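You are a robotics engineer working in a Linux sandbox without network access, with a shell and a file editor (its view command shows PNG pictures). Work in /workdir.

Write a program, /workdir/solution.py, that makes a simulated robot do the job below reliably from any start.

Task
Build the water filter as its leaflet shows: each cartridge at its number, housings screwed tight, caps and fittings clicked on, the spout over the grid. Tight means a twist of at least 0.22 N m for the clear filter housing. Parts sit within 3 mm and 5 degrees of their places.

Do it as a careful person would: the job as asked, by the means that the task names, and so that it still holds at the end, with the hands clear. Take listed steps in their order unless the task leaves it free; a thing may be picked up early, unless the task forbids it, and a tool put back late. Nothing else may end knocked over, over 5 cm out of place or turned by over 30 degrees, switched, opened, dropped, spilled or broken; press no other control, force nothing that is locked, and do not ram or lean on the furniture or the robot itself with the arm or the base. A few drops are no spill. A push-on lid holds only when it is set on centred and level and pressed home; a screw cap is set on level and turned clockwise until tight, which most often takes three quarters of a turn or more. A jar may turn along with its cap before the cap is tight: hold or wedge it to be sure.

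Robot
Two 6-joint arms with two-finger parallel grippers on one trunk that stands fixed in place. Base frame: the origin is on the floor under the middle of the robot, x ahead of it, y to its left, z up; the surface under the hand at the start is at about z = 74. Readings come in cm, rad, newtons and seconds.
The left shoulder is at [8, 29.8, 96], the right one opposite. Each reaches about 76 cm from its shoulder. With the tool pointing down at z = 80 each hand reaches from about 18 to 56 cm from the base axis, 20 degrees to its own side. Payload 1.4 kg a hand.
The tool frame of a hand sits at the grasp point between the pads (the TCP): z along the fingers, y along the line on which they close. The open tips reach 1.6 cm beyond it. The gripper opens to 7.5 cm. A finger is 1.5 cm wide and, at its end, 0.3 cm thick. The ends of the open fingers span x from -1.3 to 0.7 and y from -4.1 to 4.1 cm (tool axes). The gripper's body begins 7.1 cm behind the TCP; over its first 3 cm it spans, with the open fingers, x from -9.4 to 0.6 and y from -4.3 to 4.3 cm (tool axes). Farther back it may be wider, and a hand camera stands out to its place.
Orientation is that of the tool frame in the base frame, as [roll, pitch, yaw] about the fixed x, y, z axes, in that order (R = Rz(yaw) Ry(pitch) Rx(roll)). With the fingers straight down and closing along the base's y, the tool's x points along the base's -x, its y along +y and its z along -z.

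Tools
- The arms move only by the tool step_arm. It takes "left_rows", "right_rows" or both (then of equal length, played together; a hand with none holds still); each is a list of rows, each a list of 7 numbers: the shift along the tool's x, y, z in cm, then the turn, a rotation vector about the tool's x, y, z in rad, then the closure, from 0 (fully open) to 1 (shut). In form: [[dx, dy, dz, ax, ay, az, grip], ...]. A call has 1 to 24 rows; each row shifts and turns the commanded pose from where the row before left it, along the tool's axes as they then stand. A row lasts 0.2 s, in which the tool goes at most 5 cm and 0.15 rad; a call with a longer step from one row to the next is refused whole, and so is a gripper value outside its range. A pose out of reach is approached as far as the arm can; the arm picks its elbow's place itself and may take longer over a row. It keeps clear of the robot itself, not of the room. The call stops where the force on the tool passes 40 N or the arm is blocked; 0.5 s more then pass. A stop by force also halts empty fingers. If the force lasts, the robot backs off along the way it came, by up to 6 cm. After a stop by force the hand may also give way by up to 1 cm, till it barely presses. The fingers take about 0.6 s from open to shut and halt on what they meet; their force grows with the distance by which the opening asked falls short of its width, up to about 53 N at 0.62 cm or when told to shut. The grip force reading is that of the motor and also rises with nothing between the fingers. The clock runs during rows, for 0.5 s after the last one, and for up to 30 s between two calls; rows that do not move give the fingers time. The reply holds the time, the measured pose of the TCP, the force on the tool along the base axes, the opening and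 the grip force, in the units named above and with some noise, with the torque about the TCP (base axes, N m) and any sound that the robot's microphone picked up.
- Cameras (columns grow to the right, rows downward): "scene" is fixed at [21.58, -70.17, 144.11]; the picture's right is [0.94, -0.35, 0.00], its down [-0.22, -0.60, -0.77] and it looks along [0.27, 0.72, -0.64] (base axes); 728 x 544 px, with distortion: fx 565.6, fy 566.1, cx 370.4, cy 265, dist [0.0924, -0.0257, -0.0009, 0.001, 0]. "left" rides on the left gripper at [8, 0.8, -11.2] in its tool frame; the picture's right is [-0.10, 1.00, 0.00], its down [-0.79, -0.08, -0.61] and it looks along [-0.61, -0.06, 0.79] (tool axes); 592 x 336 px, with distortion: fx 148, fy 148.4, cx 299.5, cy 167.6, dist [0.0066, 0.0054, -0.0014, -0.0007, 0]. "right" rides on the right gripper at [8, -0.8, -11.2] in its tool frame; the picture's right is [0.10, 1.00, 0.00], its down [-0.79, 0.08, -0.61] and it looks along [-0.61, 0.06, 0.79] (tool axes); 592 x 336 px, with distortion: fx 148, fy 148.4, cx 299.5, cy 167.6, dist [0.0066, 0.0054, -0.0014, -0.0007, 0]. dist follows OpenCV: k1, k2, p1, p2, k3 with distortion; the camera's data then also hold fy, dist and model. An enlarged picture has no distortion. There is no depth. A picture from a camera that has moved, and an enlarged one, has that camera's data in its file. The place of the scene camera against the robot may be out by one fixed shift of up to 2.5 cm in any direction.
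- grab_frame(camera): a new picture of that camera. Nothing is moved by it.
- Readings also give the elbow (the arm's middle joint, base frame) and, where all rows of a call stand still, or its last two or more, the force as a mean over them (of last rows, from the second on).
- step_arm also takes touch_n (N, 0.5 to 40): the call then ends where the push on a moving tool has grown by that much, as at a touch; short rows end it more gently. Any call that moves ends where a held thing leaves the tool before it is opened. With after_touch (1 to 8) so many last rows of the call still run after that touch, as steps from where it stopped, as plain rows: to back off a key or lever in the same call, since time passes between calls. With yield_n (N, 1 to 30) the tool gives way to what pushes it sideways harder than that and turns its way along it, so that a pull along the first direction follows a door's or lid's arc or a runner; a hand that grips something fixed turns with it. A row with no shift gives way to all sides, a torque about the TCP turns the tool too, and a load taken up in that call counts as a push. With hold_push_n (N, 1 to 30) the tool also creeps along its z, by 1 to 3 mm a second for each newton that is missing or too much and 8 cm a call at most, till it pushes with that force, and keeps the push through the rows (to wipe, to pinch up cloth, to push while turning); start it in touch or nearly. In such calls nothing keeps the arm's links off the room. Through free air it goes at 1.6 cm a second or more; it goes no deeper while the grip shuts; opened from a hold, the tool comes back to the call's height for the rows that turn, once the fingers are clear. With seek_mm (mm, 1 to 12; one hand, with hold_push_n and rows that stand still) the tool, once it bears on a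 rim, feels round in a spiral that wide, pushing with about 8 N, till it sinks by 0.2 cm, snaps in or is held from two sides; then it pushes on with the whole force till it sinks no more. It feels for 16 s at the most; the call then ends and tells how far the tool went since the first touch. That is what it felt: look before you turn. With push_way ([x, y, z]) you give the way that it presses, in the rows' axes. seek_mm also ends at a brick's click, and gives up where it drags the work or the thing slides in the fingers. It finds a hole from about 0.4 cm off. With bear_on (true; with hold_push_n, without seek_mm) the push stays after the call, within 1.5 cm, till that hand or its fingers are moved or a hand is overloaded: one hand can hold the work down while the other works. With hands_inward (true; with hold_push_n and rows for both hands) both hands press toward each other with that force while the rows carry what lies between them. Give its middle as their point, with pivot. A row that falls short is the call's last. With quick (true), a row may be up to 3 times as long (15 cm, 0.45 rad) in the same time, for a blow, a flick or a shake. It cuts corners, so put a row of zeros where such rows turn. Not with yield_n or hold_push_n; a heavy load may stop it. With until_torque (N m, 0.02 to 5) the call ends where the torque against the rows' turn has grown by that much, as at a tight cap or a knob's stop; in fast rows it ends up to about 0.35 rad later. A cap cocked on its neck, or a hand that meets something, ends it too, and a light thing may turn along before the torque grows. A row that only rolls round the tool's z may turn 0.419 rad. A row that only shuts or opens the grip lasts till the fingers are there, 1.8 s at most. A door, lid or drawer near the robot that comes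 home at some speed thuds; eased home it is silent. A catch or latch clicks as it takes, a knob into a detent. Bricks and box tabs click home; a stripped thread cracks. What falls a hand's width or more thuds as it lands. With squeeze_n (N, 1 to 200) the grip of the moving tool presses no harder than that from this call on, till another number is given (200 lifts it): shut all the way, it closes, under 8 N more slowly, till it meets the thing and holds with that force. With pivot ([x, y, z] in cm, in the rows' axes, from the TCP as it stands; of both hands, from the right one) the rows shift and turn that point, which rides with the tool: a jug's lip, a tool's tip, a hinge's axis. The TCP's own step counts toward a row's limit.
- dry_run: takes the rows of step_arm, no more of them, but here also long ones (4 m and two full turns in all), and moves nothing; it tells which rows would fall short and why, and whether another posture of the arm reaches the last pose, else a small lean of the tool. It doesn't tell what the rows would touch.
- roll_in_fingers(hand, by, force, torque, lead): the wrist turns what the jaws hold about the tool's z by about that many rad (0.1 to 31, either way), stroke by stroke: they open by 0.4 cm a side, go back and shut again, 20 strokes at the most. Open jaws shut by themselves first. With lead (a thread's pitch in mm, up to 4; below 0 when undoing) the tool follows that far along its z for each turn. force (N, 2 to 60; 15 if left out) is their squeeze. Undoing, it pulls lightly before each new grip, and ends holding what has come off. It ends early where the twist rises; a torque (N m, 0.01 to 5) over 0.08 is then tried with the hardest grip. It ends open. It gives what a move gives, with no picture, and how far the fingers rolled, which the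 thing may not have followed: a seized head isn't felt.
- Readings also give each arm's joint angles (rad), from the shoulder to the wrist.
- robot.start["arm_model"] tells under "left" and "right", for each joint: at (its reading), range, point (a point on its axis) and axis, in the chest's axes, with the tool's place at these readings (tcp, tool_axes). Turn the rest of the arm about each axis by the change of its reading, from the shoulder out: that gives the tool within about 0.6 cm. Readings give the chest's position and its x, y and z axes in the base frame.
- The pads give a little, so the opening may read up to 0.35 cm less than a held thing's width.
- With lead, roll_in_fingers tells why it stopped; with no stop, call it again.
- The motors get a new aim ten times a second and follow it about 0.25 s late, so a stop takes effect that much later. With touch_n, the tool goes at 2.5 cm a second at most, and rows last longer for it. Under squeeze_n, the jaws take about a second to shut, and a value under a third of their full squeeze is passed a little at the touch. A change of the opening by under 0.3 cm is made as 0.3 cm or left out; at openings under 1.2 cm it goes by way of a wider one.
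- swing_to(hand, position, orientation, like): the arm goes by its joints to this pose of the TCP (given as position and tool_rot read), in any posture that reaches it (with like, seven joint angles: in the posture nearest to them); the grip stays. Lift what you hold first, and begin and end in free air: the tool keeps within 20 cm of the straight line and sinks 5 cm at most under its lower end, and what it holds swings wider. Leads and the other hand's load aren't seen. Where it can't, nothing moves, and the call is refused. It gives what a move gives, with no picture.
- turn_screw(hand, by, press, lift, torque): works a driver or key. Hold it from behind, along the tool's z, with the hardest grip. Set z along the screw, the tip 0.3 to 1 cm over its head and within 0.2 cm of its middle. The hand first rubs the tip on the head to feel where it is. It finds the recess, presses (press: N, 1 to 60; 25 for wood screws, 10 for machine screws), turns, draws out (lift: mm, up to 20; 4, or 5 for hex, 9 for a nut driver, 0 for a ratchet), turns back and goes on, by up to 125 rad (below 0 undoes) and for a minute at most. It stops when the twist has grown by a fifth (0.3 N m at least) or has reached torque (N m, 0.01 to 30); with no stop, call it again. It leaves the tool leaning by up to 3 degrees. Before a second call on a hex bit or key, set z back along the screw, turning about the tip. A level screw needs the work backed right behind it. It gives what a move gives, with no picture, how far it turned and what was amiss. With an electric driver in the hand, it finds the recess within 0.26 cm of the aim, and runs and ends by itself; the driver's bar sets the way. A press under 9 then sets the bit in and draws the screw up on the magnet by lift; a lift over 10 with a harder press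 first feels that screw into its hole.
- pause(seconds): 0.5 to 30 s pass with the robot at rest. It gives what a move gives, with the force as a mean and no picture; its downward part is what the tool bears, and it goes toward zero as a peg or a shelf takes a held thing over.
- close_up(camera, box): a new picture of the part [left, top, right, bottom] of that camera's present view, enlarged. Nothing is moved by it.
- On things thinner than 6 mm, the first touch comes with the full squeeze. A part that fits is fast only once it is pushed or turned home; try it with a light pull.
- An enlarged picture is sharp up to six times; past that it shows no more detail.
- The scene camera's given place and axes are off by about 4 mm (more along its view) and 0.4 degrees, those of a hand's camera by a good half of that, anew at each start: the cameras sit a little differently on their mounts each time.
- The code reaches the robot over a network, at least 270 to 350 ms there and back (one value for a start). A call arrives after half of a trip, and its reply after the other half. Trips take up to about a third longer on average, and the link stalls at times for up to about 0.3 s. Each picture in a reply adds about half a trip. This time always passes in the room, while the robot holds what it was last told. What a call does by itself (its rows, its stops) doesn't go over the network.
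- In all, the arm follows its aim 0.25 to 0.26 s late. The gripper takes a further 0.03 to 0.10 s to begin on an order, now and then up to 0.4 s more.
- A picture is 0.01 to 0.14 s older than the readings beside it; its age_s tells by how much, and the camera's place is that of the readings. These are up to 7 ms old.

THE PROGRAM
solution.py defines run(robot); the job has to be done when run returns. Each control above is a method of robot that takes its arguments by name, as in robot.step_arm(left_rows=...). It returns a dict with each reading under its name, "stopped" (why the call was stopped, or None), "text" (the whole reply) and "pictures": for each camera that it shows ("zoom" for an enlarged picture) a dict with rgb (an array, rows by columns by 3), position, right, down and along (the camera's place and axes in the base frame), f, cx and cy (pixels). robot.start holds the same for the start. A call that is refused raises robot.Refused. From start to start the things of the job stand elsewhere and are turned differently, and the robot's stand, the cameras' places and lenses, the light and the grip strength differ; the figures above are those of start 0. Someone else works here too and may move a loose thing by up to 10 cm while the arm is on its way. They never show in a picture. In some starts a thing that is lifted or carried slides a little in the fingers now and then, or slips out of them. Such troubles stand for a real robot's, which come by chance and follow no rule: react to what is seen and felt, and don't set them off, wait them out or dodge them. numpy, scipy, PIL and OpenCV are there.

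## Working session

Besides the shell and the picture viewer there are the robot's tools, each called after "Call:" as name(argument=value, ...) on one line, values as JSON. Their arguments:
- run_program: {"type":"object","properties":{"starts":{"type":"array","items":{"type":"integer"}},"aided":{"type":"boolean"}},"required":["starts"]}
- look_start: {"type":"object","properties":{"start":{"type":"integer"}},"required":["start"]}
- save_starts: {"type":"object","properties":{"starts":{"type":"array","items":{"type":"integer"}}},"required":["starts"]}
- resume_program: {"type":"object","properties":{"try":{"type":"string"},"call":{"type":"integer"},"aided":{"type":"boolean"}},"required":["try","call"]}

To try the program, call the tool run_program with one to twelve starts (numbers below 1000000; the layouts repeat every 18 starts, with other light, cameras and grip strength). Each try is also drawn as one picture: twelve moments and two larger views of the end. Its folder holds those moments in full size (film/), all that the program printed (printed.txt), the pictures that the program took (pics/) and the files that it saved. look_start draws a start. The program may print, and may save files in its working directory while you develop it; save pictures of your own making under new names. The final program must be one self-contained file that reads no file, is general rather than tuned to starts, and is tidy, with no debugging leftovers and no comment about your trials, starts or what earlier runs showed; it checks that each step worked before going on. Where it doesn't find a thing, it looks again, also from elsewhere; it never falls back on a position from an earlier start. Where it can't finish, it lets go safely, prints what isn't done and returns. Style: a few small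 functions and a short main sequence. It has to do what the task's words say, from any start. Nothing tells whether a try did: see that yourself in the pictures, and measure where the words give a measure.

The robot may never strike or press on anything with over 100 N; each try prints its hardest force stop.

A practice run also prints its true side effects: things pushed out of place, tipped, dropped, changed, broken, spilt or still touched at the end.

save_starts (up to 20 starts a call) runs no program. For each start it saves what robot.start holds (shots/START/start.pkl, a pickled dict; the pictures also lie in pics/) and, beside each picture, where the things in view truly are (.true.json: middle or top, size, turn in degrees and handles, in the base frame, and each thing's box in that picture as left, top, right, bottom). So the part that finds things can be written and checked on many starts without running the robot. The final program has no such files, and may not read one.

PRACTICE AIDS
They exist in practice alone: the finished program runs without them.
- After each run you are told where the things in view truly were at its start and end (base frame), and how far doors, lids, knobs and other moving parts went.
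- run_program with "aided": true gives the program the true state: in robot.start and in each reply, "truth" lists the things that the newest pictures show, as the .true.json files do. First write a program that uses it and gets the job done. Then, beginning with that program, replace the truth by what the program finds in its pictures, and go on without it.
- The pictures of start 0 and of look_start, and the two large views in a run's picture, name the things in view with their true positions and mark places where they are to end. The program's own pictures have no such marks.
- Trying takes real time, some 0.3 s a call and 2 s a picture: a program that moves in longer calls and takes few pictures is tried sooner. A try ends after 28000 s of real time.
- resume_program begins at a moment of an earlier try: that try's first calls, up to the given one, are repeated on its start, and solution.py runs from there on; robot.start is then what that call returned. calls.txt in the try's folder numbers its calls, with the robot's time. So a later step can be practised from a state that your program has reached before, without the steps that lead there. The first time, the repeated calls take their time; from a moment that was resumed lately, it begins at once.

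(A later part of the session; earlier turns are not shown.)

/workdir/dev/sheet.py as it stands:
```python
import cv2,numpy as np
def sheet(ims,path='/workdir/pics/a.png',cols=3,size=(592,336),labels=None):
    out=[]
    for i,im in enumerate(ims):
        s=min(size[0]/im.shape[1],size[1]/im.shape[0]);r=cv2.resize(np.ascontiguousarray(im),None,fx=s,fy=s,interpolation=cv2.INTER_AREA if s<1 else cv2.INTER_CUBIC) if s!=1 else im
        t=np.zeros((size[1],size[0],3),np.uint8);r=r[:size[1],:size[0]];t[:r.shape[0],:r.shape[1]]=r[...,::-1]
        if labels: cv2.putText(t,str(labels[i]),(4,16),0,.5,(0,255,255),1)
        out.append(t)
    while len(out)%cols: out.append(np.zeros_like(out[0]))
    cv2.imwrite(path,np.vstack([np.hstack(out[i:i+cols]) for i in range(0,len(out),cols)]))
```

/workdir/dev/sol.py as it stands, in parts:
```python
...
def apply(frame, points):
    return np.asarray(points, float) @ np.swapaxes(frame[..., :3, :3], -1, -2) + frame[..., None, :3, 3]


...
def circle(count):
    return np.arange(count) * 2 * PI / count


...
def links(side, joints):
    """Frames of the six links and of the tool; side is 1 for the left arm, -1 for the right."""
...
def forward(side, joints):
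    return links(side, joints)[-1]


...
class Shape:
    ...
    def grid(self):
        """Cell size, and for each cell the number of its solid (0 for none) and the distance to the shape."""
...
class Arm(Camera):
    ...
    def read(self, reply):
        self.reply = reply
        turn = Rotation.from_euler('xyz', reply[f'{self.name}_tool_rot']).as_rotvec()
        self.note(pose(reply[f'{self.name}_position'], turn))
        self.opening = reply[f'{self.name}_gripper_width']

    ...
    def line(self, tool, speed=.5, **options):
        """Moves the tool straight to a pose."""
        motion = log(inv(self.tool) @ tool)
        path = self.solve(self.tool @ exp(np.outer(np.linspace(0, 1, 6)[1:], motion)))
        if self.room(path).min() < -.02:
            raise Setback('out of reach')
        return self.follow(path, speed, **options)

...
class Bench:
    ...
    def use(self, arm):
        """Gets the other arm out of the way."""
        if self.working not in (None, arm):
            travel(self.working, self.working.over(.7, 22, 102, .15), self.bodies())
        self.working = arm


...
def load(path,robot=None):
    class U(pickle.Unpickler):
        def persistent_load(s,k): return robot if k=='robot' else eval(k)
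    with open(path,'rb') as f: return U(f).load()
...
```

```bash
cd /workdir; cat src/f_finding.py src/g_calibration.py src/h_planning.py
```

```text
# ---------------------------------------------------------------- finding things

def resting(kind, frame, shift, turn):
    """The twists by which a thing that rests on something may be off this pose."""
    upright = inv(frame) @ pose(apply(frame, [kind.middle])[0])
    return doubt(upright, (shift, shift, .1 + 4 * kind.wobble), (kind.wobble, kind.wobble, turn))


def guesses(kind, colourings, low, high):
    """Poses in which the kind's colour, as all views see it, fills its shape and fades round it."""
    cell = max(.25, (np.prod(high - low) / 3e5) ** (1 / 3))
    grid = np.stack(np.meshgrid(*(np.arange(a, b, cell) for a, b in zip(low, high)), indexing='ij'), -1)
    total = sum(sample(colouring, view.pixels(np.eye(4), grid.reshape(len(grid), -1, 3)))
                for view, colouring in colourings.items())
    volume = (total[..., 0] / (total[..., 1] + .5)).reshape(grid.shape[:3])

    def score(frames):
        inside, around = (ndimage.map_coordinates(volume, (apply(frames, points) - low).T / cell, order=1)
                          for points in kind.probes)
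        return inside.mean(0) - 2 * (around ** 2.5).mean(0)

    stride = max(1, int(kind.radius / 6 / cell))
    heat = ndimage.uniform_filter(volume.max(2), int(1.5 * kind.radius / cell))[::stride, ::stride]
    places = grid[::stride, ::stride, 0].reshape(-1, 3)[np.argsort(-heat, None)[:1200]]
    places[:, 2] = TABLE
    found = []
    for rest in kind.rests:
        turns = [0] if len(kind.twins) > 2 and abs(rest[2, 2]) > .9 else circle(24)
        frames = (pose(places)[:, None] @ spin('z', turns) @ rest).reshape(-1, 4, 4)
        frames = distinct(kind, frames[np.argsort(-score(frames))[:300]], kind.radius / 3, 14)
        found += zip(*climb(score, frames, np.array([resting(kind, f, cell * stride, .1) for f in frames]), 4, 30))
    return distinct(kind, [frame for frame, _ in sorted(found, key=lambda pair: -pair[1])], .5, 30)


def distinct(kind, frames, gap, count):
    """The first of these poses that are at least gap apart."""
    frames, chosen = np.array(frames), []
    while len(frames) and len(chosen) < count:
        chosen.append(frames[0])
        frames = frames[kind.apart(frames[0], frames) > gap]
    return np.array(chosen)


def overlap(kind, frame, colourings):
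    """How much more of its colour there is within the thing's silhouette at this pose than round it, up to 1."""
    body, within, around = Body(kind, frame), np.array([0., 5.]), np.array([0., 5.])
    points = apply(frame, np.random.default_rng(0).uniform(kind.low - 1.2, kind.high + 1.2, (500, 3)))
    for view in best_views(kind, frame, colourings):
        eye = view.camera[:3, 3]
        inside, near = (body.hides(2 * points - eye, eye, margin) for margin in (0, 1))
        values = sample(colourings[view], view.pixels(np.eye(4), points[None]))[0]
        within += inside @ values + (0, .1 * inside.sum())
        around += (near & ~inside) @ values
    within, around = within[0] / within[1], around[0] / around[1]
    return max(within - around, 0) / (within + .25)


def best_views(kind, frame, views):
    return sorted(views, key=lambda view: -view.extent(kind, frame))[:4]


def find(kind, views, known, middle, reach):
    """The best fit of a thing of this kind within reach of a point of the table, apart from the known bodies."""
    height = min(apply(kind.rests, kind.points)[..., 2].max(), 13)
    colourings = {view: view.colouring(kind, known) for view in views}
    frames = guesses(kind, colourings, np.r_[middle - reach, TABLE - 1], np.r_[middle + reach, TABLE + height + 1.5])
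    fits = []
    for frame in sorted(frames, key=lambda frame: -overlap(kind, frame, colourings))[:6]:
        chosen = [view.among(known) for view in best_views(kind, frame, views)]
        fit = Fit(chosen, kind, frame, frame, resting(kind, frame, .5, .15), (7, 5, 4, 3)[2 * (chosen[0].focal < 400):])
        fit.overlap = overlap(kind, fit.frame, colourings)
        fits.append(fit)
    return max(fits, key=lambda fit: fit.support * fit.overlap)
# ---------------------------------------------------------------- calibration

def find_base(arm):
    """The base as one uncalibrated hand camera sees it from where it is, or None."""
    view = arm.picture([130, 0, 470, 193])
    tint = view.tints
    white = (norm(tint[..., :2] - (.16, .1), axis=2) < .08) & (tint[..., 2] > -.1)
    white = cv2.GaussianBlur(white.astype(np.float32), (0, 0), 3)
    inner = np.array([(x, y, 0) for x in np.linspace(-7.5, 7.5, 6) for y in np.linspace(-12, 12, 8)])
    outer = np.array([(x, y, 0) for x in np.linspace(-12, 12, 7) for y in np.linspace(-16, 16, 9)
                      if abs(x) > 11 or abs(y) > 15])

    def score(frames):
        return sample(white, view.pixels(frames, inner)).mean(1) - sample(white, view.pixels(frames, outer)).mean(1)

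    places = np.array([(x, y, TABLE + BASE_HEIGHT) for x in range(26, 70, 2) for y in range(-30, 30, 2)])
    frames = (pose(places)[:, None] @ spin('z', np.linspace(-.6, .6, 7))).reshape(-1, 4, 4)
    frames, _ = climb(score, frames[np.argsort(-score(frames))[:40:5]], doubt(np.eye(4), (1, 1, 0), (0, 0, .1)))
    for frame in frames[:4]:
        spread = np.hstack([doubt(inv(frame) @ arm.camera, 1, .03), doubt(np.eye(4), 1, .04)])
        close = arm.zoom(apply(frame, BASE.points), 3)
        fit = locate([close], BASE, frame, spread)
        fit = locate([close], BASE, fit.frame, spread / 3)
        if fit.support > .55:
            return fit.frame
    return None


def sight_base(arm, base, shift, turn):
    """What one picture of the base tells about the arm: its angles, the base from the camera, and a weight."""
    view = arm.zoom(apply(base, BASE.points), 1 + 2 * shift)
    wrist = inv(base) @ arm.tool @ pose((-4, 0, -15))
    spread = doubt(wrist, shift, turn)
    fit = locate([view], BASE, base, spread)
    fit = fit if fit.support > .6 else locate([view], BASE, fit.frame, spread / 2)
    if fit.support < .55 or fit.found < 200:
        return None
    play = doubt(wrist, .08, .004)
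    return arm, arm.bent, inv(arm.camera) @ fit.frame, inv(np.linalg.cholesky(9 * inv(fit.certainty) + play @ play.T))


def adjust(arms, mounts, sights, base):
    """Sets the joint offsets, shoulder shift and camera mount that bring all sights to one base; gives that."""
    likely = np.r_[9, 9, 1, np.tile([.02, .02, .02, .05, .04, .04, .4, .3, .3, .05, .05, .1, .004, .004, .004], 2)]

    def misses(values):
        frame = pose((*values[:2], 0)) @ base @ spin('z', values[2])
        out = [values / likely]
        for arm, own in zip(arms, values[3:].reshape(2, -1)):
            arm.offsets, arm.shift, arm.mount = own[:6], own[6:9], mounts[arm] @ exp(own[9:])
            mine = [sight[1:] for sight in sights if sight[0] is arm]
            if mine:
                angles, seen, weights = map(np.array, zip(*mine))
                error = log(inv(frame) @ arm.place(angles + arm.offsets) @ arm.mount @ seen)
                out.append((weights @ error[..., None]).ravel())
        return np.concatenate(out)

    values = least_squares(misses, np.zeros(len(likely)), x_scale=likely, loss='soft_l1', f_scale=3).x
    misses(values)
    return pose((*values[:2], 0)) @ base @ spin('z', values[2])


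def level(frame, height):
    """The frame set upright at this height."""
    return pose((*frame[:2, 3], height), (0, 0, np.arctan2(frame[1, 0], frame[0, 0])))


def park(arm):
    arm.follow([arm.solve(arm.over(.7, 22, 102, .15))])


def calibrate(arms):
    """Finds the base, and calibrates both arms by looking at it from several postures; gives the base's pose."""
    base, sights, mounts = None, [], {arm: arm.mount for arm in arms}
    for arm in arms:
        arm.grip(FULL_OPENING)
        arm.follow([arm.solve(arm.over(arm.joints[0] * arm.side, 26, 103, .15))])
    for arm in arms:
        park(arm)
    for arm in arms:
        for x, y in [(46, 3) if base is None else base[:2, 3], (38, 10), (38, -8), (56, -8), (56, 10)]:
            arm.overlook(x, y)
            mount = arm.find_fingers()
            arm.mount = mounts[arm] = mounts[arm] if mount is None else mount
            seen = find_base(arm)
            if seen is not None:
                break
        else:
            raise Setback('the base is not found')
        sights.append(sight_base(arm, seen, .2, .01))
        base = adjust(arms, mounts, [s for s in sights if s], level(seen, TABLE + BASE_HEIGHT) if base is None else base)
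        for joints in calibration_postures(arm, base):
            arm.follow([joints])
            sights.append(sight_base(arm, base, .5, .025))
            base = adjust(arms, mounts, [s for s in sights if s], base)
        park(arm)
    return base, sights


def calibration_postures(arm, base):
    """Varied postures above all parts, in which the base lies in the free part of the picture."""
    count = 4000
    tools = np.array([arm.over(*values) for values in RANDOM.uniform((-1.1, 26, 96, 0, 0), (0, 52, 102, .8, 0), (400, 5))])
    tools = (tools[:, None] @ exp(RANDOM.uniform(-1, 1, (400, count // 400, 6)) * (0, 0, 0, .5, 0, 1.4))).reshape(-1, 4, 4)
    joints = arm.solve(tools)
    at = View(arm.lens, np.eye(4)).pixels(inv(tools @ arm.mount) @ base, [(0, 0, 0)])[:, 0]
    behind = apply(inv(base), tools[:, :3, 3])[:, 0] > 0
    joints = joints[(arm.room(joints) > .1) & (abs(at - (300, 95)) < (70, 30)).all(1) & ~behind]
    chosen = [arm.joints]
    while len(chosen) < 6 and len(joints):
        chosen.append(joints[norm(joints[:, None] - chosen, axis=2).min(1).argmax()])
    return sorted(chosen[1:], key=lambda angles: angles[5])
# ---------------------------------------------------------------- keeping clear

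def gripper_balls():
    """Balls that fill the gripper: centre, radius with a margin, and the side of the finger that each rides on."""
    balls = [(x, y, -8.6, 1.5, 0) for x in (-7.9, -5.6, -3.2, -.9) for y in (-3.1, -1, 1, 3.1)]
    balls += [(-4.4, 0, -12, 3.2, 0), (-4.4, 0, -15.5, 4, 0), (-4.4, 0, -19.5, 4.5, 0),
              (1.5, 0, -13, 1.4, 0), (5, 0, -13, 1.4, 0), (8.6, .5, -12, 2, 0), (8.6, -.5, -12, 2, 0)]
    for z in (1.4, .7, -.1, -1, -2, -3.1, -4.3, -5.6):
        back, thick = (np.interp(-z, -FINGER_SECTIONS[:, 0], FINGER_SECTIONS[:, i]) for i in (1, 2))
        balls += [(x, side * thick / 2, z, thick / 2, side) for side in (-1, 1)
                  for x in np.linspace(back + thick / 2, .63 - thick / 2, 3 if z > -.5 else 5)]
    balls = np.array(balls)
    return balls[:, :3], balls[:, 3] + .03 * norm(balls[:, :3] - (0, 0, 1.4), axis=1), balls[:, 4]


BALLS, BALL_RADII, BALL_SIDES = gripper_balls()


def gaps(points, radii, bodies, floor=TABLE):
    """For each set of balls, its distance from the table and the bodies, up to 3 cm."""
    flat, radii = points.reshape(-1, 3), np.broadcast_to(radii, points.shape[:-1]).ravel()
    gap = np.minimum(flat[:, 2] - floor - radii, 3)
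    for body in bodies:
        corners = apply(body.frame, body.shape.skin)
        near = np.flatnonzero(flat[:, 2] - radii < corners[:, 2].max() + 3.5)
        near = near[norm(flat[near] - body.middle, axis=1) - radii[near] < body.shape.radius + 3]
        gap[near] = np.minimum(gap[near], body.shape.distance(apply(inv(body.frame), flat[near])) - radii[near])
    return gap.reshape(points.shape[:-1]).min(-1)


def clearance(tools, openings, bodies, floor=TABLE):
    """The gripper's distance from the table and the bodies at these poses."""
    balls = BALLS + np.multiply.outer(np.multiply.outer(openings, BALL_SIDES / 2), (0, 1, 0))
    return gaps(apply(tools, balls), BALL_RADII, bodies, floor)


def raised(tools, height):
    return pose(np.multiply.outer(height, UP)) @ tools


def backed(tools, distance=3.5):
    """The poses from which the open fingers come to these: up and back."""
    return pose(distance * unit(UP - tools[..., :3, 2])) @ tools


def travel(arm, tool, bodies, speed=1.):
    """Moves to a pose, as high over the bodies as the hand and its load need."""
    ends, paths = np.array([arm.tool, tool]), []
    for height in ends[:, 2, 3].max() + np.array([0, 3, 6, 10, 14, 19, 25]):
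        tops = raised(ends, height - ends[:, 2, 3])
        tops = np.clip(arm.solve(tops), LOW + arm.offsets + .04, HIGH + arm.offsets - .04)
        corners = [arm.joints, *tops, arm.solve(tool)]
        path = np.vstack([np.linspace(a, b, 13)[1:] for a, b in zip(corners, corners[1:])])
        tools = arm.place(path)
        gap = clearance(tools, arm.opening, bodies)
        if arm.load:
            gap = np.minimum(gap, gaps(apply(tools @ arm.load.frame, arm.load.shape.skin), .3, bodies))
        away = [norm(tools[:, :3, 3] - end[:3, 3], axis=1) for end in ends]
        needed = np.minimum(np.minimum(gap[0] + .15 * away[0], gap[-1] + .15 * away[1]) - .3, 2.5)
        paths.append((min((gap - needed).min(), 0), -height, ndimage.uniform_filter1d(path, 3, 0, mode='nearest')))
        if paths[-1][0] == 0:
            break
    path = np.vstack([max(paths, key=lambda option: option[:2])[2][:-1], corners[-1]])
    if arm.follow(path, speed) or arm.miss(tool) > 3:
        raise Setback('the arm did not get there')


def viewpoints(arm, point, bodies, count):
    """Tool poses from which the camera has a free, close view of a point, from ways far apart."""
    ways = unit(RANDOM.normal(size=(3000, 3)) * (1, 1, .3) + 1.2 * UP)
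    eyes = point + ways * RANDOM.uniform(21, 32, (len(ways), 1))
    turns = np.cross(UP, -ways)
    turns = unit(turns) * np.arccos(-ways[:, 2:])
    cameras = pose(eyes, turns) @ spin('z', RANDOM.uniform(-PI, PI, len(ways))) @ spin('x', -.45)
    tools = cameras @ inv(arm.mount)
    good = np.flatnonzero((arm.room(arm.solve(tools)) > .1) & (ways[:, 2] > .55))
    good = good[clearance(tools[good], FULL_OPENING, bodies) > 2.5]
    hidden = np.any([body.hides(eyes[good], point + 1.5 * UP, .5) for body in bodies], 0)
    chosen, last = [], arm.joints
    while len(chosen) < count and len(good):
        apart = np.min([np.ones(len(good))] + [norm(ways[good] - ways[i], axis=1) for i in chosen], 0)
        cost = .5 * norm(arm.solve(tools[good]) - last, axis=1) + 3 * hidden + norm(eyes[good] - point, axis=1) / 20
        chosen.append(good[(cost - 4 * np.minimum(apart, .7)).argmin()])
        last = arm.solve(tools[chosen[-1]])
    return tools[chosen]


# ---------------------------------------------------------------- choosing grasps

def tool_costs(arm, tools, widths, bodies, lift, among=True):
    """How awkward these tool poses are for taking or leaving a thing; infinite where they can't be used."""
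    openings = np.broadcast_to(np.minimum(widths + 1.3, FULL_OPENING), tools.shape[:-2])
    stops = tools, backed(tools), raised(tools, lift)
    room = np.min([arm.room(arm.solve(stop)) for stop in stops], 0)
    gap = np.where((room > .04) & among, 3., -1.)
    for others, stop in (([], tools), (bodies, tools), (bodies, stops[1]), (bodies, stops[2])):
        open_yet = gap > 0
        gap[open_yet] = np.minimum(gap[open_yet], clearance(stop[open_yet], openings[open_yet], others))
    costs = (3 * np.maximum(1 - gap / .7, 0) ** 2 + 3 * np.maximum(1 - room / .35, 0) ** 2
             + (1 + tools[..., 2, 2]) + abs(tools[..., 2, 1]) + abs(arm.solve(tools)[..., 5]) / 5
             + norm(tools[..., :2, 3] - (6, 30 * arm.side), axis=-1) / 30)
    return np.where(gap > 0, costs, np.inf)


class Grasps:
    """The ways to hold a kind of thing: the tool's pose in its frame, the width held and a cost.

    pinches: the point between the pads, the turn of the closing line about z, the width and a cost for each.
    """

    def __init__(self, kind, pinches, depths=(1.1, .4)):
        tilts = np.radians(np.arange(-133, 134, 7))
        rows = [(pose(at, (0, 0, turn)) @ spin('y', PI + tilt) @ pose((0, 0, -depth)), width, cost + .3 * depth)
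                for at, turn, width, cost in pinches for tilt in tilts for depth in depths]
        frames, widths, costs = map(np.array, zip(*rows))
        fits = clearance(frames, widths + 1, [Body(kind, pose())], -np.inf) > .2
        self.kind, self.frames, self.widths, self.costs = kind, frames[fits], widths[fits], costs[fits]

    def costs_at(self, arm, frame, bodies, lift, among=True):
        """For each grasp the cost of using it on the thing at this pose, and the turn of the thing that is best."""
        tools = frame @ self.kind.twins[:, None] @ self.frames
        costs = tool_costs(arm, tools, self.widths, bodies, lift, among)
        return costs.min(0), costs.argmin(0)


class Carry:
    """One carry of a thing: the arm, the grasp, and the thing's poses before and after, turned as it is held."""

    def __init__(self, arm, grasps, index, start, end, last):
        self.arm, self.grasp, self.width = arm, grasps.frames[index], grasps.widths[index]
        self.start, self.end, self.last = start, end, last


def plan(arms, grasps, start, goal, lift, bodies, stations):
    """The first carry of the cheapest way to take a thing to its goal, by way of stations where need be."""
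    def rate(frame, height, among=(True, True)):
        return map(np.array, zip(*[grasps.costs_at(arm, frame, bodies, height, only) for arm, only in zip(arms, among)]))

    (first, first_turns), (last, last_turns) = rate(start, 3), rate(goal, lift)
    ends, costs, turns = [goal], last[None], last_turns[None]
    onward = np.zeros(1)
    if (first + grasps.costs + last).min() > 9:
        ends += stations()
        rates = [tuple(rate(frame, 3, np.isfinite(first) | np.isfinite(last))) for frame in ends[1:]]
        costs, turns = (np.array([own, *[pair[i] for pair in rates]]) for i, own in enumerate((last, last_turns)))
        onward = np.r_[0, np.full(len(rates), np.inf)]
        for _ in range(2):
            holding = (costs + onward[:, None, None]).min(0) + grasps.costs
            onward[1:] = 2 + (costs[1:] + holding).min((1, 2))
    totals = first + grasps.costs + costs + onward[:, None, None]
    end, arm, index = np.unravel_index(totals.argmin(), totals.shape)
    if not np.isfinite(totals.min()):
        raise Setback('there is no way to carry it')
    twins = grasps.kind.twins
    carry = Carry(arms[arm], grasps, index, start @ twins[first_turns[arm, index]], ends[end] @ twins[turns[end, arm, index]],
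                  end == 0)
    carry.total = totals.min(); carry.parts = (first[arm, index], costs[end, arm, index], onward[end])
    return carry
```

```bash
cd /workdir; cat src/i_job.py src/j_handling.py dev/harness.py dev/x6.py dev/x2.py dev/f1.py dev/dv.py dev/build.py dev/show.py
```

```text
# ---------------------------------------------------------------- the job

def round_pinches(*levels, turns=(0,)):
    return [((0, 0, height), turn, width, cost) for height, width, cost in levels for turn in turns]


PINCHES = {
    RING: [((0, 2.7, .3), turn, .5, 0) for turn in (0, PI)],
    **{kind: round_pinches((8.2, 3.8, 0), (6.5, 3.8, .3)) for kind in CARTRIDGES},
    CAP: round_pinches((.8, 3, 0)),
    HOUSING: round_pinches((9.8, 5.76, 0), (7.8, 5.6, .5), (5.8, 5.6, 1)),
    DISH: [((0, y, 1.1), PI / 2, 5.55, abs(y) / 4) for y in (-2, 0, 2)] + [((0, 4.14, 1.1), 0, .22, 1),
                                                                           ((0, -4.14, 1.1), 0, .22, 1)],
    GRID: [((0, y, 1.9), PI / 2, 4.7, abs(y) / 4) for y in (-2, 0, 2)],
    KNOB: round_pinches((1.4, 3, 0)),
    ELBOW: [((0, -.62, 2.12), turn + off, 3.44, .3) for turn in (0, PI) for off in (-.2, 0, .2)] + round_pinches((1.9, 2.2, 0), turns=(PI / 2, -PI / 2))
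    + round_pinches((.8, 2.2, .5), turns=circle(12)),
    SPOUT: round_pinches((1.6, 3.26, 0), (4.6, .96, 1), (7, .96, 1.5), turns=circle(24))}
STEPS = [*[(RING, (x, y, .6), 2.8) for x, y, _ in NECKS],
         *[(kind, neck, 3.6) for kind, neck in zip(CARTRIDGES, NECKS)],
         *[(CAP, (x, y, 9.4), 1.5) for x, y, _ in NECKS],
         *[(HOUSING, (x, y, .4), 11.5) for x, y, _ in NECKS],
         (DISH, DISH_FRAME, 1.2), (GRID, (*DISH_FRAME[:2], .24), 2.2),
         (KNOB, KNOB_STUB, 2), (ELBOW, ELBOW_STUB, 2), (SPOUT, SPOUT_STUB, 2)]
SURROUNDINGS = Shape(Solid('black', block(70, 20, -BASE_HEIGHT, 6, (0, -54.5, 0))),
                     Solid('black', block(70, 20, -BASE_HEIGHT, 16, (0, 59, 0))))


def stations(kind, base, bodies):
    """Free places where a thing may be set down to be taken anew."""
    spots = base @ pose([(x, y, -BASE_HEIGHT) for x in range(-21, 12, 5) for y in range(-36, 37, 6)])
    spots = spots[gaps(spots[:, None, :3, 3] + 4 * UP, 0, bodies) > 2.9]
    rests = kind.rests[kind is SPOUT:]
    frames = (spots[:, None, None] @ spin('z', circle(12))[:, None] @ rests).reshape(-1, 4, 4)
    frames = frames[gaps(apply(frames, kind.skin), 0, bodies, -np.inf) > 2]
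    frames = list(distinct(kind, RANDOM.permutation(frames), 3, 100))
    if kind is ELBOW:
        frames += list(base @ pose((-6.8, -7.8, 0)) @ spin('z', circle(12)))
    if kind is SPOUT:
        frames += list(base @ pose((*SPOUT_STUB[:2], .3)) @ spin('z', circle(12)))
    return frames
# ---------------------------------------------------------------- handling

class Bench:
    """The arms and all that is known about the table."""

    def __init__(self, arms, base, things):
        self.arms, self.base, self.things = arms, Body(BASE, base), things
        self.working = None

    def bodies(self, without=None):
        return [self.base, Body(SURROUNDINGS, self.base.frame), *(body for body in self.things if body is not without)]

    def use(self, arm):
        """Gets the other arm out of the way."""
        if self.working not in (None, arm):
            travel(self.working, self.working.over(.7, 22, 102, .15), self.bodies())
        self.working = arm


def inspect(bench, part):
    """Finds the part's pose from two close views."""
    arm = min(bench.arms, key=lambda arm: abs(part.middle[1] - 30 * arm.side) - 8 * (arm is bench.working))
    bench.use(arm)
    views = []
    for tool in viewpoints(arm, part.middle, bench.bodies(part), 2):
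        travel(arm, tool, bench.bodies())
        views.append(arm.zoom(apply(part.frame, part.shape.skin), 2))
    fit = find(part.shape, views, bench.bodies(part), part.middle[:2], part.shape.radius + 2)
    trace('inspect', fit, views, part.shape, part.frame)
    part.frame = fit.frame


def pick(bench, part, carry, squeeze):
    arm, kind = carry.arm, part.shape
    bench.use(arm)
    arm.grip(carry.width + 1.5)
    travel(arm, backed(carry.start @ carry.grasp), bench.bodies())
    view = arm.zoom(apply(carry.start, kind.skin), 1.2, bench.bodies(part))
    fit = locate([view], kind, carry.start, resting(kind, carry.start, .25, .03))
    trace('hover', fit, [view], kind, carry.start)
    arm.line(fit.frame @ carry.grasp, touch_n=18)
    trace('at', log(inv(fit.frame @ carry.grasp) @ arm.tool), arm.reply['stopped'])
    for _ in range(2):
        if arm.miss(fit.frame @ carry.grasp) > .2:
            arm.line(fit.frame @ carry.grasp, touch_n=18)
    arm.load = Body(kind, inv(arm.tool) @ fit.frame)
    arm.grip(0, squeeze)
    trace('gripped', arm.opening, carry.width, log(arm.load.frame @ carry.grasp))
    arm.line(raised(arm.tool, 3))


def observe(bench, arm, part, spread):
    """Looks at the base and at a part near it with two cameras; both poses are then as the arm's own sees them."""
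    outline, views = apply(part.frame, part.shape.skin), []
    around = apply(bench.base.frame, BASE.points)
    around = around[norm(around - part.frame[:3, 3], axis=1) < 12]
    others = bench.bodies(part)[2:]
    view = arm.zoom(around, .5, [part, *others])
    fit = locate([view], BASE, bench.base.frame, doubt(inv(bench.base.frame) @ arm.tool, .2, .008))
    trace('base', fit, [view], BASE, bench.base.frame)
    seen = fit.frame
    views.append(arm.zoom(outline, 1, [Body(BASE, seen), *others]))
    view = bench.scene.zoom(np.vstack([outline, around]), 0, others)
    fit = locate([view.among([part])], BASE, bench.base.frame, doubt(np.eye(4), (.2, .2, .03), (.001, .001, .01)))
    trace('scene', fit, [view], BASE, bench.base.frame)
    if fit.support > .4:
        view = view.among([Body(BASE, fit.frame)])
        view.camera = seen @ inv(fit.frame) @ view.camera
        views.append(view)
    guess = arm.tool @ arm.load.frame if arm.load else seen @ inv(bench.base.frame) @ part.frame
    one = locate(views[:1], part.shape, guess, spread)
    fit = locate(views, part.shape, guess, spread)
    trace('part', fit, views, part.shape, guess)
    trace('foot: one', apply(inv(seen), one.frame[None, :3, 3])[0], (inv(seen) @ one.frame)[:2, 2], 'two', apply(inv(seen), fit.frame[None, :3, 3])[0], (inv(seen) @ fit.frame)[:2, 2], 'truth', truth_of(arm.robot, part))
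    return seen, fit


def hover(bench, arm, part, seat, height):
    """Brings the load upright and centred to this height over a seat on the base; gives the seat's pose."""
    base, kind = bench.base.frame, part.shape
    for rise in (2, .3, 0, 0, 0):
        seats = base @ seat @ kind.twins
        tools = raised(seats, height) @ inv(arm.load.frame)
        costs = tool_costs(arm, tools, arm.opening, bench.bodies(part), 2)
        costs += norm(arm.solve(tools) - arm.joints, axis=1) * (.2 if rise > 1 else 2)
        if costs.min() == np.inf:
            raise Setback('it is held so that it can\'t be fitted')
        goal, tool = seats[costs.argmin()], raised(tools[costs.argmin()], rise)
        if arm.miss(tool) > 2.5:
            travel(arm, tool, bench.bodies(part), .8)
        elif arm.miss(tool) > .25:
            arm.line(tool, .3)
        if rise == 0:
            arm.centre(arm.load.frame[:3, 3], goal[:3, 3])
        part.frame = arm.tool @ arm.load.frame
        seen, fit = observe(bench, arm, part, doubt(inv(arm.load.frame) @ pose((0, 0, .8)), .15, .04))
        goal, base, arm.load.frame = seen @ inv(base) @ goal, seen, inv(arm.tool) @ fit.frame
        off = log(inv(goal) @ fit.frame)
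        state(arm, goal)
        if norm(off[:2]) < .08 and abs(off[2] - height) < .25 and norm(off[3:5]) < .035:
            break
    return goal


def release(arm, width):
    arm.grip(width + 1.2)
    arm.load = None
    arm.line(backed(arm.tool), touch_n=18)
import pickle,time,sys
np.set_printoptions(precision=3,suppress=True,linewidth=200)
class Logged:
    def __init__(s,robot,first=0): s._r=robot;s.start=robot.start;s.Refused=robot.Refused;s.n=first;s.log=[];s.t=robot.start.get('time_s',0)
    def __getattr__(s,name):
        f=getattr(s._r,name)
        def call(**k):
            s.n+=1;r=f(**k);s.t=r.get('time_s',s.t)
            s.log.append((s.n,name,k,{a:b for a,b in r.items() if a not in('pictures','truth')}));s.last=r;s.truth=r.get('truth') or getattr(s,'__dict__').get('truth')
            return r
        return call
def _named():
    return {id(v):k for k,v in globals().items() if k.isupper() and type(v).__name__ in('Shape','Kind')}|{id(v):f'CARTRIDGES[{i}]' for i,v in enumerate(CARTRIDGES)}
def save(path,obj):
    names=_named()
    class P(pickle.Pickler):
        def persistent_id(s,o):
            if isinstance(o,Logged): return 'robot'
            if isinstance(o,type) and o.__name__ in globals() and globals()[o.__name__] is o: return o.__name__
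            return names.get(id(o))
    with open(path,'wb') as f: P(f).dump(obj)
def load(path,robot=None):
    class U(pickle.Unpickler):
        def persistent_load(s,k): return robot if k=='robot' else eval(k)
    with open(path,'rb') as f: return U(f).load()
KEEP=True;SHOTS=[];LOG=[]
def say(*a):
    t=' '.join(str(np.round(x,2)) if isinstance(x,(float,np.ndarray,np.floating)) else str(x) for x in a);LOG.append(t)
    with open('trace.txt','a') as f: f.write(t+'\n')
def shot(view,items,label=''):
    im=view.rgb.copy()
    for shape,frame in items:
        P,n=view.outline(shape,frame)
        for u in view.pixels(frame,P): cv2.circle(im,tuple(int(a) for a in np.round(u*16)),14,(255,0,255),-1,cv2.LINE_AA,4)
    cv2.putText(im,f'{len(SHOTS)} {label}',(4,18),0,.6,(255,255,0),2);cv2.imwrite(f'shot{len(SHOTS):03d}.jpg',im[...,::-1]);SHOTS.append(label)
def trace(tag,*a):
    if a and isinstance(a[0],Fit):
        fit,views,shape,guess=a;m=apply(guess,[shape.middle])[0];d=apply(fit.frame,[shape.middle])[0]-m
        say(f'  {tag} #{len(SHOTS)} {getattr(shape,"name","")} sup {fit.support:.2f} n {fit.found:.0f}',*([f'ov {fit.overlap:.2f}'] if hasattr(fit,'overlap') else []),'d',np.round(d*10,1),'mm tilt',np.degrees(np.arccos(np.clip(fit.frame[:3,2]@guess[:3,2],-1,1))).round(1))
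        if KEEP:
            vs=[]
            for v in views:
                w=View.__new__(View);w.__dict__={k:x for k,x in v.__dict__.items() if k not in('smooth','tints')};vs.append(w)
            save(f'fit{len(SHOTS):03d}.pkl',(tag,vs,shape,guess,fit.frame))
        for v in views: shot(v,[(shape,fit.frame)],tag)
    else: say(' ',tag,*a)
def state(arm,goal=None):
    r=arm.reply;n=arm.name;s=[l for l in r['text'].split('\n') if not l.startswith(('left_','right_','chest','time_s','left joints','right joints','right_','left_'))]
    T=arm.tool@(arm.load.frame if arm.load else np.eye(4));d=[] if goal is None else ['off',np.round((T-goal)[:3,3]*10,1),np.degrees(T[:2,2]).round(1)]
    say('   c',arm.robot.n,'t',r['time_s'],*d,'F',r[n+'_ft_force'],'Tz',r[n+'_ft_torque'][2],'w',arm.opening,r[n+'_finger_force'],'|',*s)
def truth_of(robot,part):
    T=[x for x in robot.__dict__.get('truth') or [] if all(w in x['name'] for w in part.shape.name.split())]
    if not T: return None
    x=min(T,key=lambda x:norm(x['centre']-part.middle));return x['centre'],x['tilt'],x['yaw']
def begin(robot,s):
    d=f'/workdir/runs/{"009" if s in (0,1,2,4,5,6,7,8) else "010"}_start{s}'
    robot=Logged(robot);S=load(d+'/survey.pkl',robot);robot.n=S['call']
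    bench=Bench(S['arms'],S['base'],load(f'/workdir/dev/found{s}.pkl')[1:])
    sc=bench.scene=SceneCamera.__new__(SceneCamera);sc.robot,sc.name,sc.arms=robot,'scene',bench.arms
    sc.lens=pickle.load(open(f'/workdir/shots/{s}/start.pkl','rb'))['pictures']['scene'];sc.camera=camera_pose(sc.lens)
    b=bench.base.frame
    for shift in(1.5,.3):
        v=sc.zoom(apply(b,BASE.points),2*shift+1,bench.things);f=locate([v],BASE,b,np.hstack([doubt(inv(b)@sc.camera,shift,.005)]));trace('scene cal',f,[v],BASE,b)
        sc.camera=b@inv(f.frame)@sc.camera
    return robot,bench
def resume(robot,d):
    robot=Logged(robot);bench,robot.n=load(f'/workdir/runs/{d}',robot);return robot,bench
def see(bench,arm,part):
    part.frame=arm.tool@arm.load.frame;b,f=observe(bench,arm,part,doubt(inv(arm.load.frame),.2,.04));arm.load.frame=inv(arm.tool)@f.frame
def fetch(bench,kind,at,hov,sq,depths=(1.1,.4)):
    b=bench.base.frame;done=bench.__dict__.setdefault('done',[])
    part=[x for x in bench.things if x.shape is kind and x not in done][0];done.append(part)
    say('==',kind.name,bench.arms[0].robot.n);inspect(bench,part)
    c=plan(bench.arms,Grasps(kind,PINCHES[kind],depths),part.frame,b@pose((*at[:2],at[2]+(hov if kind is RING else 0))),hov+1,bench.bodies(part),lambda:[]);arm=c.arm
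    say('  arm',arm.name,'grasp',log(c.grasp),'lean',np.degrees(np.arccos(-c.grasp[2,2])))
    pick(bench,part,c,sq);state(arm)
    return part,c,arm,hover(bench,arm,part,pose(at),hov)
def finish(bench,part,c,arm,end):
    release(arm,c.width);state(arm);part.frame=end;b,f=observe(bench,arm,part,doubt(np.eye(4),.25,.04));part.frame=bench.base.frame@inv(b)@f.frame
    save(f'state{arm.robot.n}.pkl',(bench,arm.robot.n))
def run(robot):
    robot,bench=begin(robot,17)
    for at in NECKS:
        finish(bench,*fetch(bench,RING,at,2.15,30,(1.0,)))
    for kind,at,opt in zip(CARTRIDGES,NECKS,({},dict(seek_mm=4),{})):
        part,c,arm,end=fetch(bench,kind,at,3.3,200)
        for F in(5,15,30):
            arm.press(F,**opt);state(arm,end);opt={}
        see(bench,arm,part);finish(bench,part,c,arm,end)
    for at,opt in zip(NECKS,({},dict(seek_mm=4),{})):
        part,c,arm,end=fetch(bench,CAP,(*at[:2],9.4),1.3,200)
        for F in(5,15,30):
            arm.press(F,**opt);state(arm,end);opt={}
        see(bench,arm,part);finish(bench,part,c,arm,end)
SURVEY=[(-.9,46,.3),(-.75,33,.1),(-.45,48,.25),(-.25,32,.1),(0,46,.25),(.3,33,.15),(.3,44,.3)]
def run(robot):
    robot=Logged(robot)
    arms=[Arm(robot,n) for n in('left','right')]
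    base,sights=calibrate(arms)
    views=[]
    for a in arms:
        for x,y in ((6,-6),(-14,-6),(-14,12),(8,14),(10,30),(-2,40),(-16,32)):
            a.overlook(base[0,3]+x,base[1,3]+y*a.side);views.append(a.picture(TABLE_VIEW))
        park(a)
    scene=robot.close_up(camera='scene',box=[150,80,640,544])['pictures']['zoom']
    print('base',base[:2,3],log(base)[5].round(3),[s is not None for s in sights].count(True),'call',robot.n)
    for v in views: v.blockers=[]
    save('survey.pkl',dict(arms=arms,base=base,views=views,scene=scene,call=robot.n))
exec(open('/workdir/dev/dv.py').read())
G=pickle.load(open('/workdir/dev/gauge.pkl','rb'))
ORDER=[LEAFLET,CARTRIDGES[2],RING_RACK,SPOUT_RACK]+[CAP]*3+[HOUSING]*3+[CARTRIDGES[1],CARTRIDGES[0],GRID,DISH,KNOB,SPOUT,ELBOW]+[RING]*3
def go(s):
    S=survey(s);T=truth(s);views=S['views'];b=S['base'];known=[Body(BASE,b)];t=time.process_time();line=[]
    for v in views:
        a=S['arms'][0 if views.index(v)<7 else 1];tool=v.camera@inv(a.mount)
        v.blockers=[Body(FINGERS[k],tool@pose((0,k*3.75,0))) for k in(-1,1)]
    for kind in ORDER:
        f=find(kind,views,known,b[:2,3]+(1,3),np.array((27,47)))
        if f is None: line.append(kind.name+' NONE');continue
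        known.append(Body(kind,f.frame));m=known[-1].middle
        c=[x for x in T if all(w in x['name'] for w in kind.name.split()) and 'rack' not in kind.name]
        e=min([norm(apply(G[s],[x['centre']])[0]-m) for x in c],default=-1)
        line.append(f'{kind.name[:3]} {'' if e<0 else round(e*10)}/{f.support*100:.0f}/{f.overlap*100:.0f}'+('!!' if e>1 else ''))
    print(s,f'{time.process_time()-t:.0f}s',' '.join(line),flush=True)
    save(f'/workdir/dev/found{s}.pkl',known)
for s in map(int,sys.argv[1:]): go(s)
import os;os.environ["OMP_NUM_THREADS"]=os.environ["OPENBLAS_NUM_THREADS"]="1"
import sys,pickle,json,time;sys.path.insert(0,'/workdir/dev')
import build as _b;_b.build()
from sol import *
from sheet import sheet
np.set_printoptions(precision=3,suppress=True,linewidth=200)
def campose(p):
    T=np.eye(4);u,_,v=np.linalg.svd(np.array([p['right'],p['down'],p['along']]).T);T[:3,:3]=u@v;T[:3,3]=p['position'];return T
def toolof(r,hand):
    T=np.eye(4);T[:3,:3]=Rotation.from_euler('xyz',r[hand+'_tool_rot']).as_matrix();T[:3,3]=r[hand+'_position'];return T
def draw(view,items,z=1,im=None,col=(255,0,255)):
    im=cv2.resize(view.rgb,None,fx=z,fy=z,interpolation=cv2.INTER_CUBIC) if im is None else im
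    for shape,frame in items:
        P,n=view.outline(shape,frame)
        for u in (view.pixels(frame,P)+.5)*z-.5: cv2.circle(im,tuple(int(a) for a in np.round(u*16)),11,col,-1,cv2.LINE_AA,4)
    return im
def truth(s):
    out={}
    for c in('scene','left','right'):
        t=json.load(open(f'/workdir/shots/{s%18}/pics/000_{c}.true.json'));t=t if isinstance(t,list) else t.get('things',t)
        for x in t: out[tuple(x['centre'])]=x
    return list(out.values())
def rundir(s): return f'/workdir/runs/{"009" if s in (0,1,2,4,5,6,7,8) else "010"}_start{s}'
def survey(s): return load(rundir(s)+'/survey.pkl')
def ortho(views,x0,x1,y0,y1,z,k=10,how='near'):
    X,Y=np.meshgrid(np.arange(x1,x0,-1/k),np.arange(y1,y0,-1/k),indexing='ij');P=np.dstack([X,Y,X*0+z]);best=np.full(X.shape,-1.);im=np.zeros(X.shape+(3,),np.uint8)
    for v in views:
        at=v.pixels(np.eye(4),P);ok=((at>0)&(at<v.size-1)).all(-1);w=np.where(ok,unit(v.camera[:3,3]-P)[...,2],-2)
        c=sample(v.rgb,at);m=w>best;im[m]=c[m];best[m]=w[m]
    return im
import glob,sys
def build(extra=None,path='/workdir/dev/sol.py',harness=True):
    t='\n\n'.join(open(f).read().strip('\n')+'\n' for f in sorted(glob.glob('/workdir/src/?_*.py')))
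    if harness: t+='\n\n'+open('/workdir/dev/harness.py').read()
    if extra: t+='\n\n'+open(extra).read()
    import os
    open(path+str(os.getpid()),'w').write(t);os.replace(path+str(os.getpid()),path)
if __name__=='__main__':
    build()
    if len(sys.argv)>1: build(None if sys.argv[1]=='final' else sys.argv[1],'/workdir/solution.py',sys.argv[1]!='final')
import sys,cv2,glob
sys.path.insert(0,'/workdir/dev');from sheet import sheet
d=sorted(glob.glob(f'/workdir/runs/{sys.argv[1]}*'))[-1] if sys.argv[1]!='last' else sorted(glob.glob('/workdir/runs/*'))[-1]
ids=[]
for a in sys.argv[2].split(','): ids+=list(range(int(a.split('-')[0]),int(a.split('-')[-1])+1))
w=int(sys.argv[3]) if len(sys.argv)>3 else 400
ims=[cv2.imread(f'{d}/shot{i:03d}.jpg') for i in ids];sheet([i[...,::-1] for i in ims if i is not None],cols=min(len(ims),1600//w),size=(w,int(w*.568)))
```

View /workdir/start0/pics/000_scene.png

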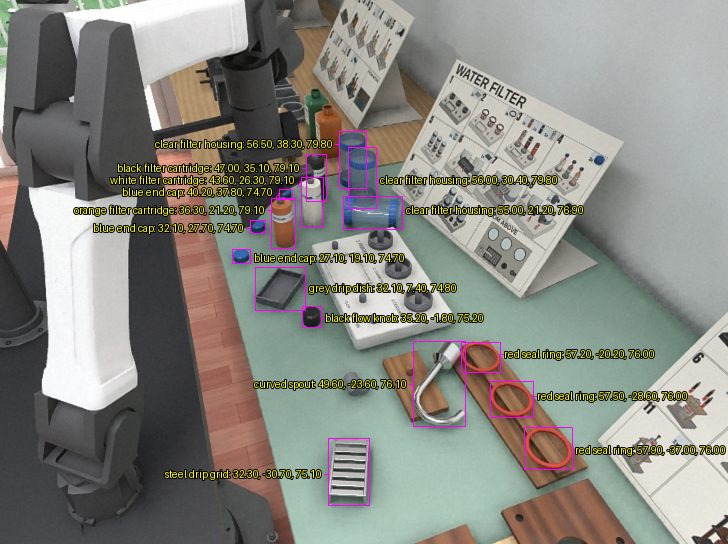

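```bash
cd /workdir/dev; cat x7.py; cat > /tmp/s1.py <<'E'
exec(open('/workdir/dev/dv.py').read())
P=load('/workdir/runs/019_start17/probe.pkl')
print(len(P));import collections,re
print(collections.Counter(re.sub(r'[\d.]+','#',p[2][:150]) for p in P).most_common(8))
for p in [p for p in P if 'body' in p[2]][:12]:
    T=forward(p[0],p[1]);print(p[0],p[1].round(2),T[:3,3].round(1),T[:3,2].round(2),re.findall(r'short by [\d.]+',p[2]))
E
python /tmp/s1.py
```

```text
def run(robot):
    robot,bench=begin(robot,17);R=np.random.default_rng(3);out=[]
    for arm in bench.arms:
        T=np.array([pose(R.uniform((15,-32,75),(36,32,92)))@spin('z',R.uniform(-PI,PI))@spin('y',PI-R.uniform(0,1.1))@spin('z',R.uniform(-PI,PI)) for i in range(6000)])
        T=T[arm.room(arm.solve(T))>.1];arm.follow([arm.solve(arm.over(-.3,36,98,.3))])
        for t in T[:260]:
            q=arm.solve(t)-arm.offsets;q0=arm.aim
            mid=q.copy();mid[1:4]=q0[1:4]
            tools=forward(arm.side,np.array([q0,(q0+mid)/2,mid,(mid+q)/2,q]));rows=[[*map(float,r),0] for r in log(inv(tools[:-1])@tools[1:])]
            try: r=robot.dry_run(**{arm.name+'_rows':rows});out.append((arm.side,q,r['text']))
            except robot.Refused as e: out.append((arm.side,q,'refused '+str(e)))
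        park(arm)
    save('probe.pkl',out)
520
[('every row is in reach', 350), ("left hand would fall short: row # (row #: the arm would meet the robot's body; short by # cm and # rad; no clear posture reaches the last pose f", 49), ("right hand would fall short: row # (row #: the arm would meet the robot's body; short by # cm and # rad; no clear posture reaches the last pose ", 45), ("right hand would fall short: row # (row #: the arm would meet the robot's body; short by # cm and # rad; no clear posture reaches the last pose f", 13), ("left hand would fall short: row # (row #: the arm would meet the robot's body; short by # cm and # rad; no clear posture reaches the last pose fr", 12), ("right hand would fall short: row # (row #: the arm would meet the robot's body; short by # cm and # rad; no clear posture reaches the last pose", 10), ("left hand would fall short: row # (row #: the arm would meet the robot's body; short by # cm and # rad; no clear posture reaches the last pose ", 9), ("right hand would fall short: row # (row #: the arm would meet the robot's body; short by # cm and # rad; no clear posture reaches the last pose fr", 9)]
1 [-1.39  0.54  1.92  1.03 -0.2   1.86] [18.6  2.9 81.5] [ 0.13  0.37 -0.92] ['short by 6.6']
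1 [-0.09 -0.49  2.5   1.19  0.33 -0.4 ] [14.3 22.3 91.9] [-0.08 -0.31 -0.95] ['short by 0.7']
1 [-1.2   0.57  2.31 -0.3   0.28  1.73] [21.  -9.4 75.6] [-0.07 -0.58 -0.82] ['short by 9.0']
1 [-0.06  0.95  2.2   1.05  0.41 -1.65] [16.5 18.7 76.2] [-0.83 -0.34 -0.45] ['short by 4.2']
1 [-1.18  0.62  1.9  -0.17  0.31 -0.66] [ 18.1 -19.   82.8] [-0.02 -0.74 -0.67] ['short by 2.8']
1 [-1.23  0.77  1.77  0.75  0.03  0.28] [17.3  0.6 74.9] [-0.07  0.13 -0.99] ['short by 1.6']
1 [-1.4  -0.07  2.71  0.1  -0.81  0.94] [23.8 11.3 87.8] [ 0.76 -0.15 -0.63] ['short by 2.9']
1 [-1.17  1.    1.61  1.36 -0.42  0.47] [23.1 12.2 80.5] [ 0.11  0.78 -0.61] ['short by 6.6']
1 [-1.16  0.79  1.84  0.93  0.05  0.56] [17.2  7.9 75.5] [-0.2   0.36 -0.91] ['short by 1.7']
1 [ 0.45  0.32  2.53  1.33  0.67 -1.31] [18.4 20.8 91.2] [-0.34 -0.85 -0.4 ] ['short by 2.4']
1 [-1.52  1.14  1.37  0.69 -0.88  0.71] [ 22.5 -10.6  75.5] [ 0.77  0.06 -0.64] ['short by 14.9']
1 [-0.35  0.03  2.82  0.37  0.07  1.84] [21.  27.8 76.3] [-0.1  -0.04 -0.99] ['short by 6.7']
```

```bash
cd /workdir/dev; cat > /tmp/s2.py <<'E'
exec(open('/workdir/dev/dv.py').read())
from scipy.optimize import minimize
P=load('/workdir/runs/019_start17/probe.pkl')
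y=np.array(['body' in p[2] for p in P]);print([p[2][:200] for p in P if 'body' not in p[2] and 'every' not in p[2]][:3])
Q=np.array([p[1] for p in P]);S=np.array([p[0] for p in P])
L=np.array([np.array(links(s,q)) for s,q in zip(S,Q)])
pts={'fore':apply(L[:,2],[(14,0,5)])[:,0],'j4':L[:,3,:3,3],'j5':L[:,4,:3,3],'grip':apply(L[:,6],[(-4.4,0,-10)])[:,0],'cam':apply(L[:,6],[(8,0,-12)])[:,0],'tcp':L[:,6,:3,3]}
import matplotlib;matplotlib.use('Agg');import matplotlib.pyplot as plt
f,ax=plt.subplots(3,4,figsize=(16,11))
for i,k in enumerate(('j4','j5','grip','cam')):
    p=pts[k]*np.c_[S*0+1,S,S*0+1]
    for j,(a,b) in enumerate(((0,2),(0,1),(1,2))):
        ax[j,i].scatter(p[~y,a],p[~y,b],c='g',s=9);ax[j,i].scatter(p[y,a],p[y,b],c='r',s=9);ax[j,i].set_title(k+' '+'xyz'[a]+'xyz'[b]);ax[j,i].grid()
plt.tight_layout();plt.savefig('/workdir/pics/a.png',dpi=80)
E
python /tmp/s2.py
```

```text
['right hand would fall short: row 4 (row 4: the arm would meet the other arm; short by 1.2 cm and 0.0 rad; no clear posture reaches the last pose from here; it does with the tool turned by [-0.035, 0.2']Traceback (most recent call last):
  File "/tmp/s2.py", line 8, in <module>
    import matplotlib;matplotlib.use('Agg');import matplotlib.pyplot as plt
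    ^^^^^^^^^^^^^^^^^
ModuleNotFoundError: No module named 'matplotlib'
```

```bash
cd /workdir/dev; cat > /tmp/s2.py <<'E'
exec(open('/workdir/dev/dv.py').read())
from scipy.optimize import minimize
P=load('/workdir/runs/019_start17/probe.pkl')
y=np.array(['body' in p[2] for p in P])
Q=np.array([p[1] for p in P]);S=np.array([p[0] for p in P])
L=np.array([np.array(links(s,q)) for s,q in zip(S,Q)])
pts={'fore':apply(L[:,2],[(14,0,5)])[:,0],'j4':L[:,3,:3,3],'j5':L[:,4,:3,3],'grip':apply(L[:,6],[(-4.4,0,-10)])[:,0],'cam':apply(L[:,6],[(8,0,-12)])[:,0],'tcp':L[:,6,:3,3]}
ims=[]
rng={0:(-5,50),1:(-40,50),2:(70,125)}
for j,(a,b) in enumerate(((0,2),(0,1))):
  for i,k in enumerate(('j4','j5','grip','cam')):
    p=pts[k]*np.c_[S*0+1,S,S*0+1];im=np.full((400,400,3),255,np.uint8)
    f=lambda u,v:(int((u-rng[a][0])/(rng[a][1]-rng[a][0])*400),int(400-(v-rng[b][0])/(rng[b][1]-rng[b][0])*400))
    for t in range(-40,130,10):
        cv2.line(im,f(t,-99),f(t,200),(220,)*3);cv2.line(im,f(-99,t),f(200,t),(220,)*3);cv2.putText(im,str(t),(f(t,0)[0],395),0,.35,(0,0,0));cv2.putText(im,str(t),(0,f(0,t)[1]),0,.35,(0,0,0))
    for u,c in zip(p,y): cv2.circle(im,f(u[a],u[b]),2,(0,0,255) if c else (0,170,0),-1)
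    cv2.putText(im,k+' '+'xyz'[a]+'xyz'[b],(200,15),0,.5,(0,0,0));ims.append(im)
cv2.imwrite('/workdir/pics/a.png',np.vstack([np.hstack(ims[:4]),np.hstack(ims[4:])]))
E
python /tmp/s2.py
```

```text
(no output)
```

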